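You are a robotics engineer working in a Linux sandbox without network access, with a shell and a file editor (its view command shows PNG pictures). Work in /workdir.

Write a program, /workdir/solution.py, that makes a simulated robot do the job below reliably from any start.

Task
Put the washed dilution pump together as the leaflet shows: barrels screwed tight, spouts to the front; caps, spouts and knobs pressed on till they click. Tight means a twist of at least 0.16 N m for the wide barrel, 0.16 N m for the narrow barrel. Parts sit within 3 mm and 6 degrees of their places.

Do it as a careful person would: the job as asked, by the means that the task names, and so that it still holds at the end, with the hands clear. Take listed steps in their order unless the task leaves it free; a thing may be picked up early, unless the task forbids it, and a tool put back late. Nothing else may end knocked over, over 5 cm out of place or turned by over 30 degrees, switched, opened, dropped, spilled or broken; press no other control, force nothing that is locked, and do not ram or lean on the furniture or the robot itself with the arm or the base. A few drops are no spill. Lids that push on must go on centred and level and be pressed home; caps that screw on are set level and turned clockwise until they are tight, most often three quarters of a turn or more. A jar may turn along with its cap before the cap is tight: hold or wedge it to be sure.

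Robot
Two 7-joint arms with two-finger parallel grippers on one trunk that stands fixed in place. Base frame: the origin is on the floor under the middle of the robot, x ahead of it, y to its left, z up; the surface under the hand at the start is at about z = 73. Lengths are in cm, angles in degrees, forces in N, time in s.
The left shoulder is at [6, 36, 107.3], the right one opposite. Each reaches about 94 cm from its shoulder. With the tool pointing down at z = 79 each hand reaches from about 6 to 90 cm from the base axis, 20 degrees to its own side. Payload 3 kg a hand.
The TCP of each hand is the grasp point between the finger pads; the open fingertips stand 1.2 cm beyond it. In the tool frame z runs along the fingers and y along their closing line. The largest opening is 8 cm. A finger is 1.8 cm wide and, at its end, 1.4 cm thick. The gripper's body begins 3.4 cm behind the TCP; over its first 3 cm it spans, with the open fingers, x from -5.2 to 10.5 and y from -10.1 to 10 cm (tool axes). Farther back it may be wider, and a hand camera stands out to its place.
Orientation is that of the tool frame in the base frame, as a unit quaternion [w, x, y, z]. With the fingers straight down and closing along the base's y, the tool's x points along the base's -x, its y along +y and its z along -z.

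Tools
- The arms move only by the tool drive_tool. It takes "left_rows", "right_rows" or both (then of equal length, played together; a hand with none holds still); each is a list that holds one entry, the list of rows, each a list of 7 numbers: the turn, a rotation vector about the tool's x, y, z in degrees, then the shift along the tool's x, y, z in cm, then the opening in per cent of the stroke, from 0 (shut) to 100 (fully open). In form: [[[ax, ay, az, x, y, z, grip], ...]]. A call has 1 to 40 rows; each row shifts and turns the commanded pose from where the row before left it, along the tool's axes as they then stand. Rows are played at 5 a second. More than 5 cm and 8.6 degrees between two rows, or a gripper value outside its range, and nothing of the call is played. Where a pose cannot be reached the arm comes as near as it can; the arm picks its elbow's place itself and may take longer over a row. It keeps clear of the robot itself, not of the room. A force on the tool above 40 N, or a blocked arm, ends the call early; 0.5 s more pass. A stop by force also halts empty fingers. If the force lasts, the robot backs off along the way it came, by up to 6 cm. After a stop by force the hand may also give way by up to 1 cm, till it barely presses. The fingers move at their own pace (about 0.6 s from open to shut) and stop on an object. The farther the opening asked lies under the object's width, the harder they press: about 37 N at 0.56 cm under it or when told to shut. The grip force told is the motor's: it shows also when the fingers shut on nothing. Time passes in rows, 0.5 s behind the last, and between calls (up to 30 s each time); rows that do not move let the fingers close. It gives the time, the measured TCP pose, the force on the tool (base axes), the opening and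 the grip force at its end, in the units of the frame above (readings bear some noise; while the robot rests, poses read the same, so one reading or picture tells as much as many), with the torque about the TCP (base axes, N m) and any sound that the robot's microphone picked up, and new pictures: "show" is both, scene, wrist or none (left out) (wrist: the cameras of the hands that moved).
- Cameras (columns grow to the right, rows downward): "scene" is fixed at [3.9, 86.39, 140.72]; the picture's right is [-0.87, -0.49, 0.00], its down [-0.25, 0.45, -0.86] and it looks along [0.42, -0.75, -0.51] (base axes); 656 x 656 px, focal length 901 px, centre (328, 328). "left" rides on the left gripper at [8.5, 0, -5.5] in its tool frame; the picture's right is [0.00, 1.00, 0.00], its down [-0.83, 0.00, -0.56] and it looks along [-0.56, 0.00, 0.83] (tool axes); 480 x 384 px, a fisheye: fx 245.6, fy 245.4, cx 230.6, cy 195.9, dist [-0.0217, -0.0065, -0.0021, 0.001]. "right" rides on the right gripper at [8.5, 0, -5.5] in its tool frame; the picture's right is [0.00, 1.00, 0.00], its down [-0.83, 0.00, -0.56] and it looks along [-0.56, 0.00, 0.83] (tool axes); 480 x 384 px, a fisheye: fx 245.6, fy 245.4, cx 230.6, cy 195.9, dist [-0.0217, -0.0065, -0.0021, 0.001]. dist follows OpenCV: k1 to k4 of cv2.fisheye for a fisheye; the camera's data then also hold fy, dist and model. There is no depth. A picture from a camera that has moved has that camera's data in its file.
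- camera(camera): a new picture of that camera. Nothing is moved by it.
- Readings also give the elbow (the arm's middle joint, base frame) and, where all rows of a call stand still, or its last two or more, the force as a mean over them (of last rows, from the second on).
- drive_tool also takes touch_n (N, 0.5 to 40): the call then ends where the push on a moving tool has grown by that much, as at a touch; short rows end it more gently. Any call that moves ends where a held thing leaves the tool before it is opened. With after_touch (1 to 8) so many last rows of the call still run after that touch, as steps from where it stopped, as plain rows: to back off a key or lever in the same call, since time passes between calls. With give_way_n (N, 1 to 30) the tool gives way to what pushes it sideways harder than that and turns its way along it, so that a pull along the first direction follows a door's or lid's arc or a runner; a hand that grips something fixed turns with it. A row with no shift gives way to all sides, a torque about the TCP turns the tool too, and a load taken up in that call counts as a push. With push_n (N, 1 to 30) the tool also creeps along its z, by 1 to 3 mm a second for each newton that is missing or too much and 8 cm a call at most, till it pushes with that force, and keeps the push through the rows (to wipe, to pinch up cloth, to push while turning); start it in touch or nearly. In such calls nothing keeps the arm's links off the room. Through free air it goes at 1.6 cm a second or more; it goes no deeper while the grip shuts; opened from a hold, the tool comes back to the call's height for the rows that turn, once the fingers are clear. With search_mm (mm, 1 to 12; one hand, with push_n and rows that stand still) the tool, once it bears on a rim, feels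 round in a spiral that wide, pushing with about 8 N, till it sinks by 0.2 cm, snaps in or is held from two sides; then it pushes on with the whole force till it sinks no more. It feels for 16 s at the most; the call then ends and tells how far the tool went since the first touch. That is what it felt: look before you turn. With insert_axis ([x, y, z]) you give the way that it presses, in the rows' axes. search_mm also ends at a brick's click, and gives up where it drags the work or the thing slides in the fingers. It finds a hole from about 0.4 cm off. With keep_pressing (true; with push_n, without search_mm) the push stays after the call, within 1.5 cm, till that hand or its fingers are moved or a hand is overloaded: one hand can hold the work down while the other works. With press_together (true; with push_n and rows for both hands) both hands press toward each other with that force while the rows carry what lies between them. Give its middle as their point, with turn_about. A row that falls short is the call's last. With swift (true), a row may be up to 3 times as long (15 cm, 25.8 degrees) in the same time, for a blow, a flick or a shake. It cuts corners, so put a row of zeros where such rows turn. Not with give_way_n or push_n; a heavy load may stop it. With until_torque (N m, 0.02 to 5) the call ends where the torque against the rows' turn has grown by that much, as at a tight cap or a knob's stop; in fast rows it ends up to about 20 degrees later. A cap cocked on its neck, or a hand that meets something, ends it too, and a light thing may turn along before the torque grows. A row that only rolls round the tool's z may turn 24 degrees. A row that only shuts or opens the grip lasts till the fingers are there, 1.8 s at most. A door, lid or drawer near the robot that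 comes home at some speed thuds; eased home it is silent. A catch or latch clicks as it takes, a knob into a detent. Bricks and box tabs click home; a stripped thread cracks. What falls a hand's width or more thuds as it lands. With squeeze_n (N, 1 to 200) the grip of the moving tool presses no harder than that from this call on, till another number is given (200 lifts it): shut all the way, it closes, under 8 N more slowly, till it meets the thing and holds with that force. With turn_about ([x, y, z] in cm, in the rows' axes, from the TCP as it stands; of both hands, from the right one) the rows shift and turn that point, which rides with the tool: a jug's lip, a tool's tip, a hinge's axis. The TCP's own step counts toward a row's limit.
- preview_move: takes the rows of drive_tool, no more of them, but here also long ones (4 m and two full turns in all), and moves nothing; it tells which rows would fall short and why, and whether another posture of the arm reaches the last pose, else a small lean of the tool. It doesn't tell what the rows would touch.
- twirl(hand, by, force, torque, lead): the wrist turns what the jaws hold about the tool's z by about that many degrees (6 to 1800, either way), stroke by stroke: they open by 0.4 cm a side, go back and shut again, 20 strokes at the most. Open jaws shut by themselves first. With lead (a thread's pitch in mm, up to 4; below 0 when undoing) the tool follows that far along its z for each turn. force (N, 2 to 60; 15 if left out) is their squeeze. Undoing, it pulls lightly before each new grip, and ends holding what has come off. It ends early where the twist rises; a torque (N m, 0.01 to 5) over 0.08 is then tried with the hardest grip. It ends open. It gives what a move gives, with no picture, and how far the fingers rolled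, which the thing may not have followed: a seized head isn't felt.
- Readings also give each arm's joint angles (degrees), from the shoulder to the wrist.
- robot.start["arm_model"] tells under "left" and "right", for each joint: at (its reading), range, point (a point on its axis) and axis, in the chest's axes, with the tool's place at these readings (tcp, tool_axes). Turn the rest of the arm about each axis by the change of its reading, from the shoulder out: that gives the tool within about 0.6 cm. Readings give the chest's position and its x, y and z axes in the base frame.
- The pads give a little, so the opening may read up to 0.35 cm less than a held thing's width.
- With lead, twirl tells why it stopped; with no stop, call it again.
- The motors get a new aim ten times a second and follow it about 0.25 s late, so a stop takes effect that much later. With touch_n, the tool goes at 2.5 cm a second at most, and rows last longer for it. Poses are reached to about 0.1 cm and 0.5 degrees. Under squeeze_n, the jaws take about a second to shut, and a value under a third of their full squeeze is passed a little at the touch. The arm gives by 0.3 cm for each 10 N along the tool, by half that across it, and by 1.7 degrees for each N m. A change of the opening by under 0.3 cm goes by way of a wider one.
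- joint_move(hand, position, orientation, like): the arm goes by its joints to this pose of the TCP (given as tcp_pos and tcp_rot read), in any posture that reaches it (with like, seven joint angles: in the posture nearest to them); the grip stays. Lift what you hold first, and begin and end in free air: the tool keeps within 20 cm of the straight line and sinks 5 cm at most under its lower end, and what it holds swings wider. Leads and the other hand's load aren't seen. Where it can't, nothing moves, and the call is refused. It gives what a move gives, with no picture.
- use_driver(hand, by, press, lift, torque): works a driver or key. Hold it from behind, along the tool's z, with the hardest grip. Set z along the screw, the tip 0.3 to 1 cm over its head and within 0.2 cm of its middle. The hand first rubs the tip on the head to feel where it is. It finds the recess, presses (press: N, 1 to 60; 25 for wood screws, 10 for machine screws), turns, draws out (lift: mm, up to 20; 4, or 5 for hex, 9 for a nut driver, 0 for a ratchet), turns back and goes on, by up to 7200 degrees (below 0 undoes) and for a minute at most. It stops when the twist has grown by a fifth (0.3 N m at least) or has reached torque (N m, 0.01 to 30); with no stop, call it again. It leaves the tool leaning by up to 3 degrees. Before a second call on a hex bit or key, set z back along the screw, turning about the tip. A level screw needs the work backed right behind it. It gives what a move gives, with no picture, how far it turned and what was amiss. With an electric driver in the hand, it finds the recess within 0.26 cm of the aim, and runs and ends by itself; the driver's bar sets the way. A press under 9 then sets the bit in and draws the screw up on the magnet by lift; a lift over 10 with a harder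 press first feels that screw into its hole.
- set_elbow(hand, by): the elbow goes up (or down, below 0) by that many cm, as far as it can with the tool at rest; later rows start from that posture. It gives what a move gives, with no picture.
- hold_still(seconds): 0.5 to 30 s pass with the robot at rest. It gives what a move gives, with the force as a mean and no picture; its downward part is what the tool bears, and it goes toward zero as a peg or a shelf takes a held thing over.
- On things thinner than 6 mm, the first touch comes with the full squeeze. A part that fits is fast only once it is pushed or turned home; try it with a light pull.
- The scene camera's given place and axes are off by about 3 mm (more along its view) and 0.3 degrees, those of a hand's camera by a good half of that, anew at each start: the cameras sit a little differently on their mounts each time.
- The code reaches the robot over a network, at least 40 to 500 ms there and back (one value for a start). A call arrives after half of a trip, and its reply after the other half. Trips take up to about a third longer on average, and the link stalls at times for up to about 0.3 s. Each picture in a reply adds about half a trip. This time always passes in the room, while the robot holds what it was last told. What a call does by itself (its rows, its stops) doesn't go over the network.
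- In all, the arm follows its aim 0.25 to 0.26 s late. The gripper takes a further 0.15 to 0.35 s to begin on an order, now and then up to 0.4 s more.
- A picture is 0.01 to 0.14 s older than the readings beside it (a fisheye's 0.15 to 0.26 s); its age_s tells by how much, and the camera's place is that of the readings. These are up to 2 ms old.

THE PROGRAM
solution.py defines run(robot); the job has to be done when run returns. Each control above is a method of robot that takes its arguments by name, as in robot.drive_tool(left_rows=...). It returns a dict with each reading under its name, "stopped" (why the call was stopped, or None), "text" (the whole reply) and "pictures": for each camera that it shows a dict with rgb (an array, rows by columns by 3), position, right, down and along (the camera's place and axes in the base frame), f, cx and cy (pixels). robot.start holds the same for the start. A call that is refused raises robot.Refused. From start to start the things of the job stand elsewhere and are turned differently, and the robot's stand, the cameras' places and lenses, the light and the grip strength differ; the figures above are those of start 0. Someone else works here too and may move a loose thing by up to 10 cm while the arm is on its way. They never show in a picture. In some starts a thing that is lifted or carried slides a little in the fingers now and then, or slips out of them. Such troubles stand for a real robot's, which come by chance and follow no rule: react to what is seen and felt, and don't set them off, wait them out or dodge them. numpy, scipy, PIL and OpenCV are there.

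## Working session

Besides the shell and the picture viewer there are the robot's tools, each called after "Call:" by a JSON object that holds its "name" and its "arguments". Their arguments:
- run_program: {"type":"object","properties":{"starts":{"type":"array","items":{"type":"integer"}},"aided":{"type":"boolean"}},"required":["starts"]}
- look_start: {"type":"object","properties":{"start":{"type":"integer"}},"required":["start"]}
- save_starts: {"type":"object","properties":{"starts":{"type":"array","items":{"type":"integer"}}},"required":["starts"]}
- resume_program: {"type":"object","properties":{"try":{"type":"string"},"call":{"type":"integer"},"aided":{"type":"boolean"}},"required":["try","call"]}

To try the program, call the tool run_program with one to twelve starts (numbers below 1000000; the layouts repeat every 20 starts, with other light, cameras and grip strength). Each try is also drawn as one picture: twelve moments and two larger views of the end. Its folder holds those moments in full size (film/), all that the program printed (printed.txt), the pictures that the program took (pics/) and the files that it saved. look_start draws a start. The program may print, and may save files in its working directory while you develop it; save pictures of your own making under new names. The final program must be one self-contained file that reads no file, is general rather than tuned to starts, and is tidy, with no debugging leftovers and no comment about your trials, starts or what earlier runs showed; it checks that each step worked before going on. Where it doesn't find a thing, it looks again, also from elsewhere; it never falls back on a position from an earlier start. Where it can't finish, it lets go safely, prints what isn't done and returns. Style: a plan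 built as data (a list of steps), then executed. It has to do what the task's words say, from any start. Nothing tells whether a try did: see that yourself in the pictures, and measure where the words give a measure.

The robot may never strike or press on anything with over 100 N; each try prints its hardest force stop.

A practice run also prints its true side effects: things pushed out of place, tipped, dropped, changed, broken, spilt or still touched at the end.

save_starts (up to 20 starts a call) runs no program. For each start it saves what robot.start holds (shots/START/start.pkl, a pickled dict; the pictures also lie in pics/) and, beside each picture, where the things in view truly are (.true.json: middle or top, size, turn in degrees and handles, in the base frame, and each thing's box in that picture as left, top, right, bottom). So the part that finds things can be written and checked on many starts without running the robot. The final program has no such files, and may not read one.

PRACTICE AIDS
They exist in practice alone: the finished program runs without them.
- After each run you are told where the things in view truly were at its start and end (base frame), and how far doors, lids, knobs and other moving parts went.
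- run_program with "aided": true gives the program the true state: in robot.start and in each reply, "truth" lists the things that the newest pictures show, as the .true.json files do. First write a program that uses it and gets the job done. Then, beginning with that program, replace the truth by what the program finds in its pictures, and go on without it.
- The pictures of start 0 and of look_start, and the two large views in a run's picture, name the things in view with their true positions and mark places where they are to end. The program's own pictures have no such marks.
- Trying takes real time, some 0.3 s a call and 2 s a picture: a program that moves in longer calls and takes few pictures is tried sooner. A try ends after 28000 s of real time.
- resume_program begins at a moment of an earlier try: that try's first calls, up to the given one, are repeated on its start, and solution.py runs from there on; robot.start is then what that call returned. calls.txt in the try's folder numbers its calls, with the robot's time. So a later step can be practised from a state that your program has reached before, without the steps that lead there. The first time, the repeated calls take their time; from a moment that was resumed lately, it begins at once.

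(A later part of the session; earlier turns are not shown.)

View /workdir/v/ends_last14.png

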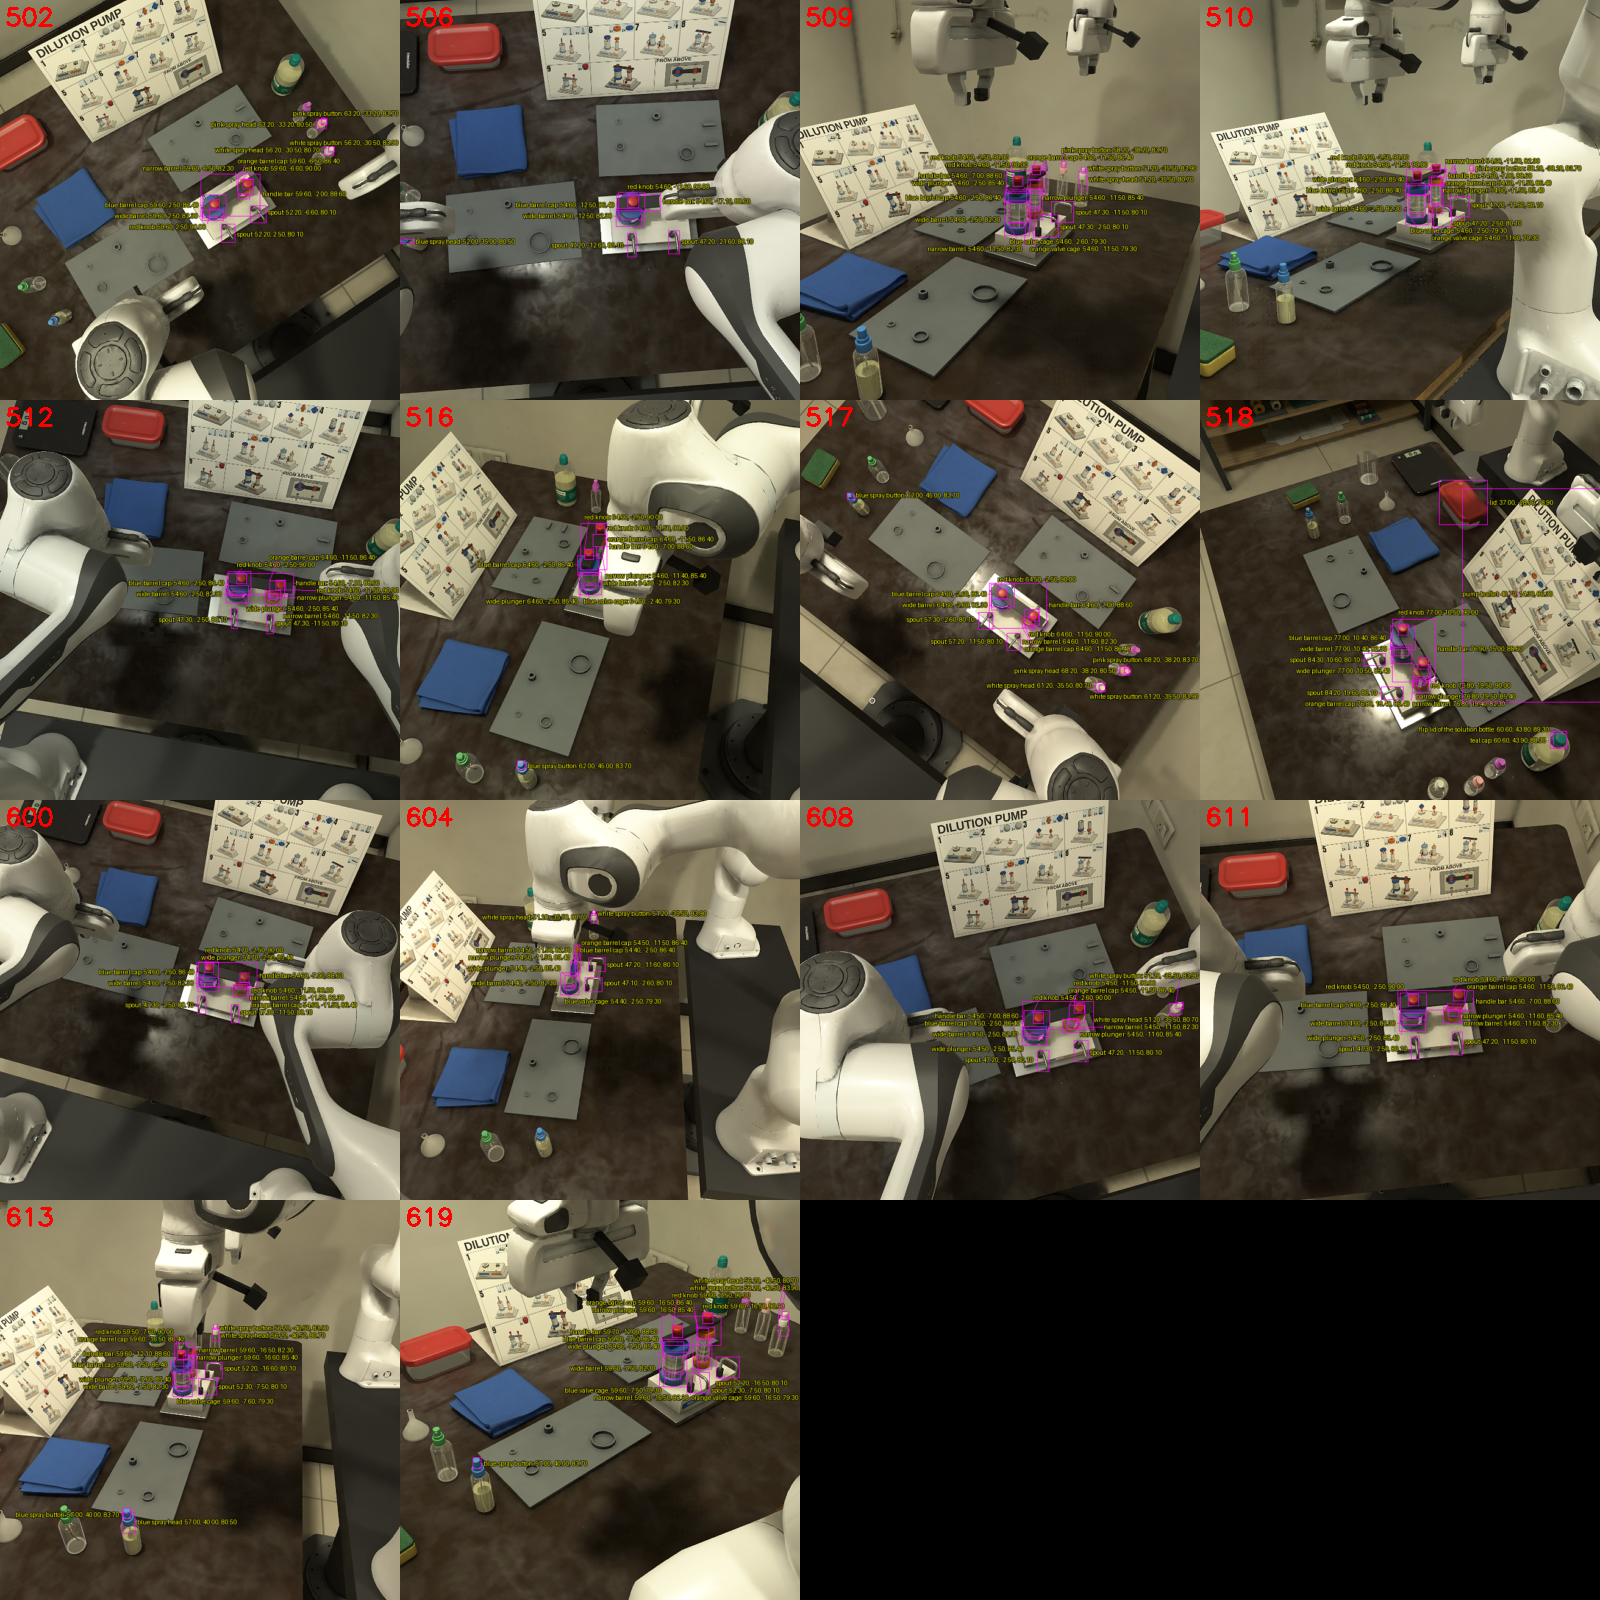

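```bash
cd /workdir; grep -H "^  " runs/03[67]_*/printed.txt | sed 's#runs/03._start##; s#/printed.txt##' | cut -c1-110; grep -l "the pump is put together" runs/03[67]_*/printed.txt | wc -l
```

```text
502:  the knob has been moved
509:  the narrow barrel slipped from the fingers
509:  the spout has been moved
512:  the blue cage slipped from the fingers
512:  the narrow plunger would not go in
517:  the blue cage has been moved
518:  there is no room to take the knob
518:  the blue cage has been moved
518:  the wide barrel can't be gripped from above
518:  the spout can't be put there as it is held
600:  the small ball is not where it was
600:  the spout would not go in
604:  the wide plunger slipped from the fingers
604:  the fingers did not get the wide plunger
604:  the fingers did not get the wide plunger
604:  the left hand did not get there: stopped in row 19 (left hand): the force on the tool changed by as much
604:  the fingers did not get the wide plunger
611:  the fingers did not get the handle bar
14
```

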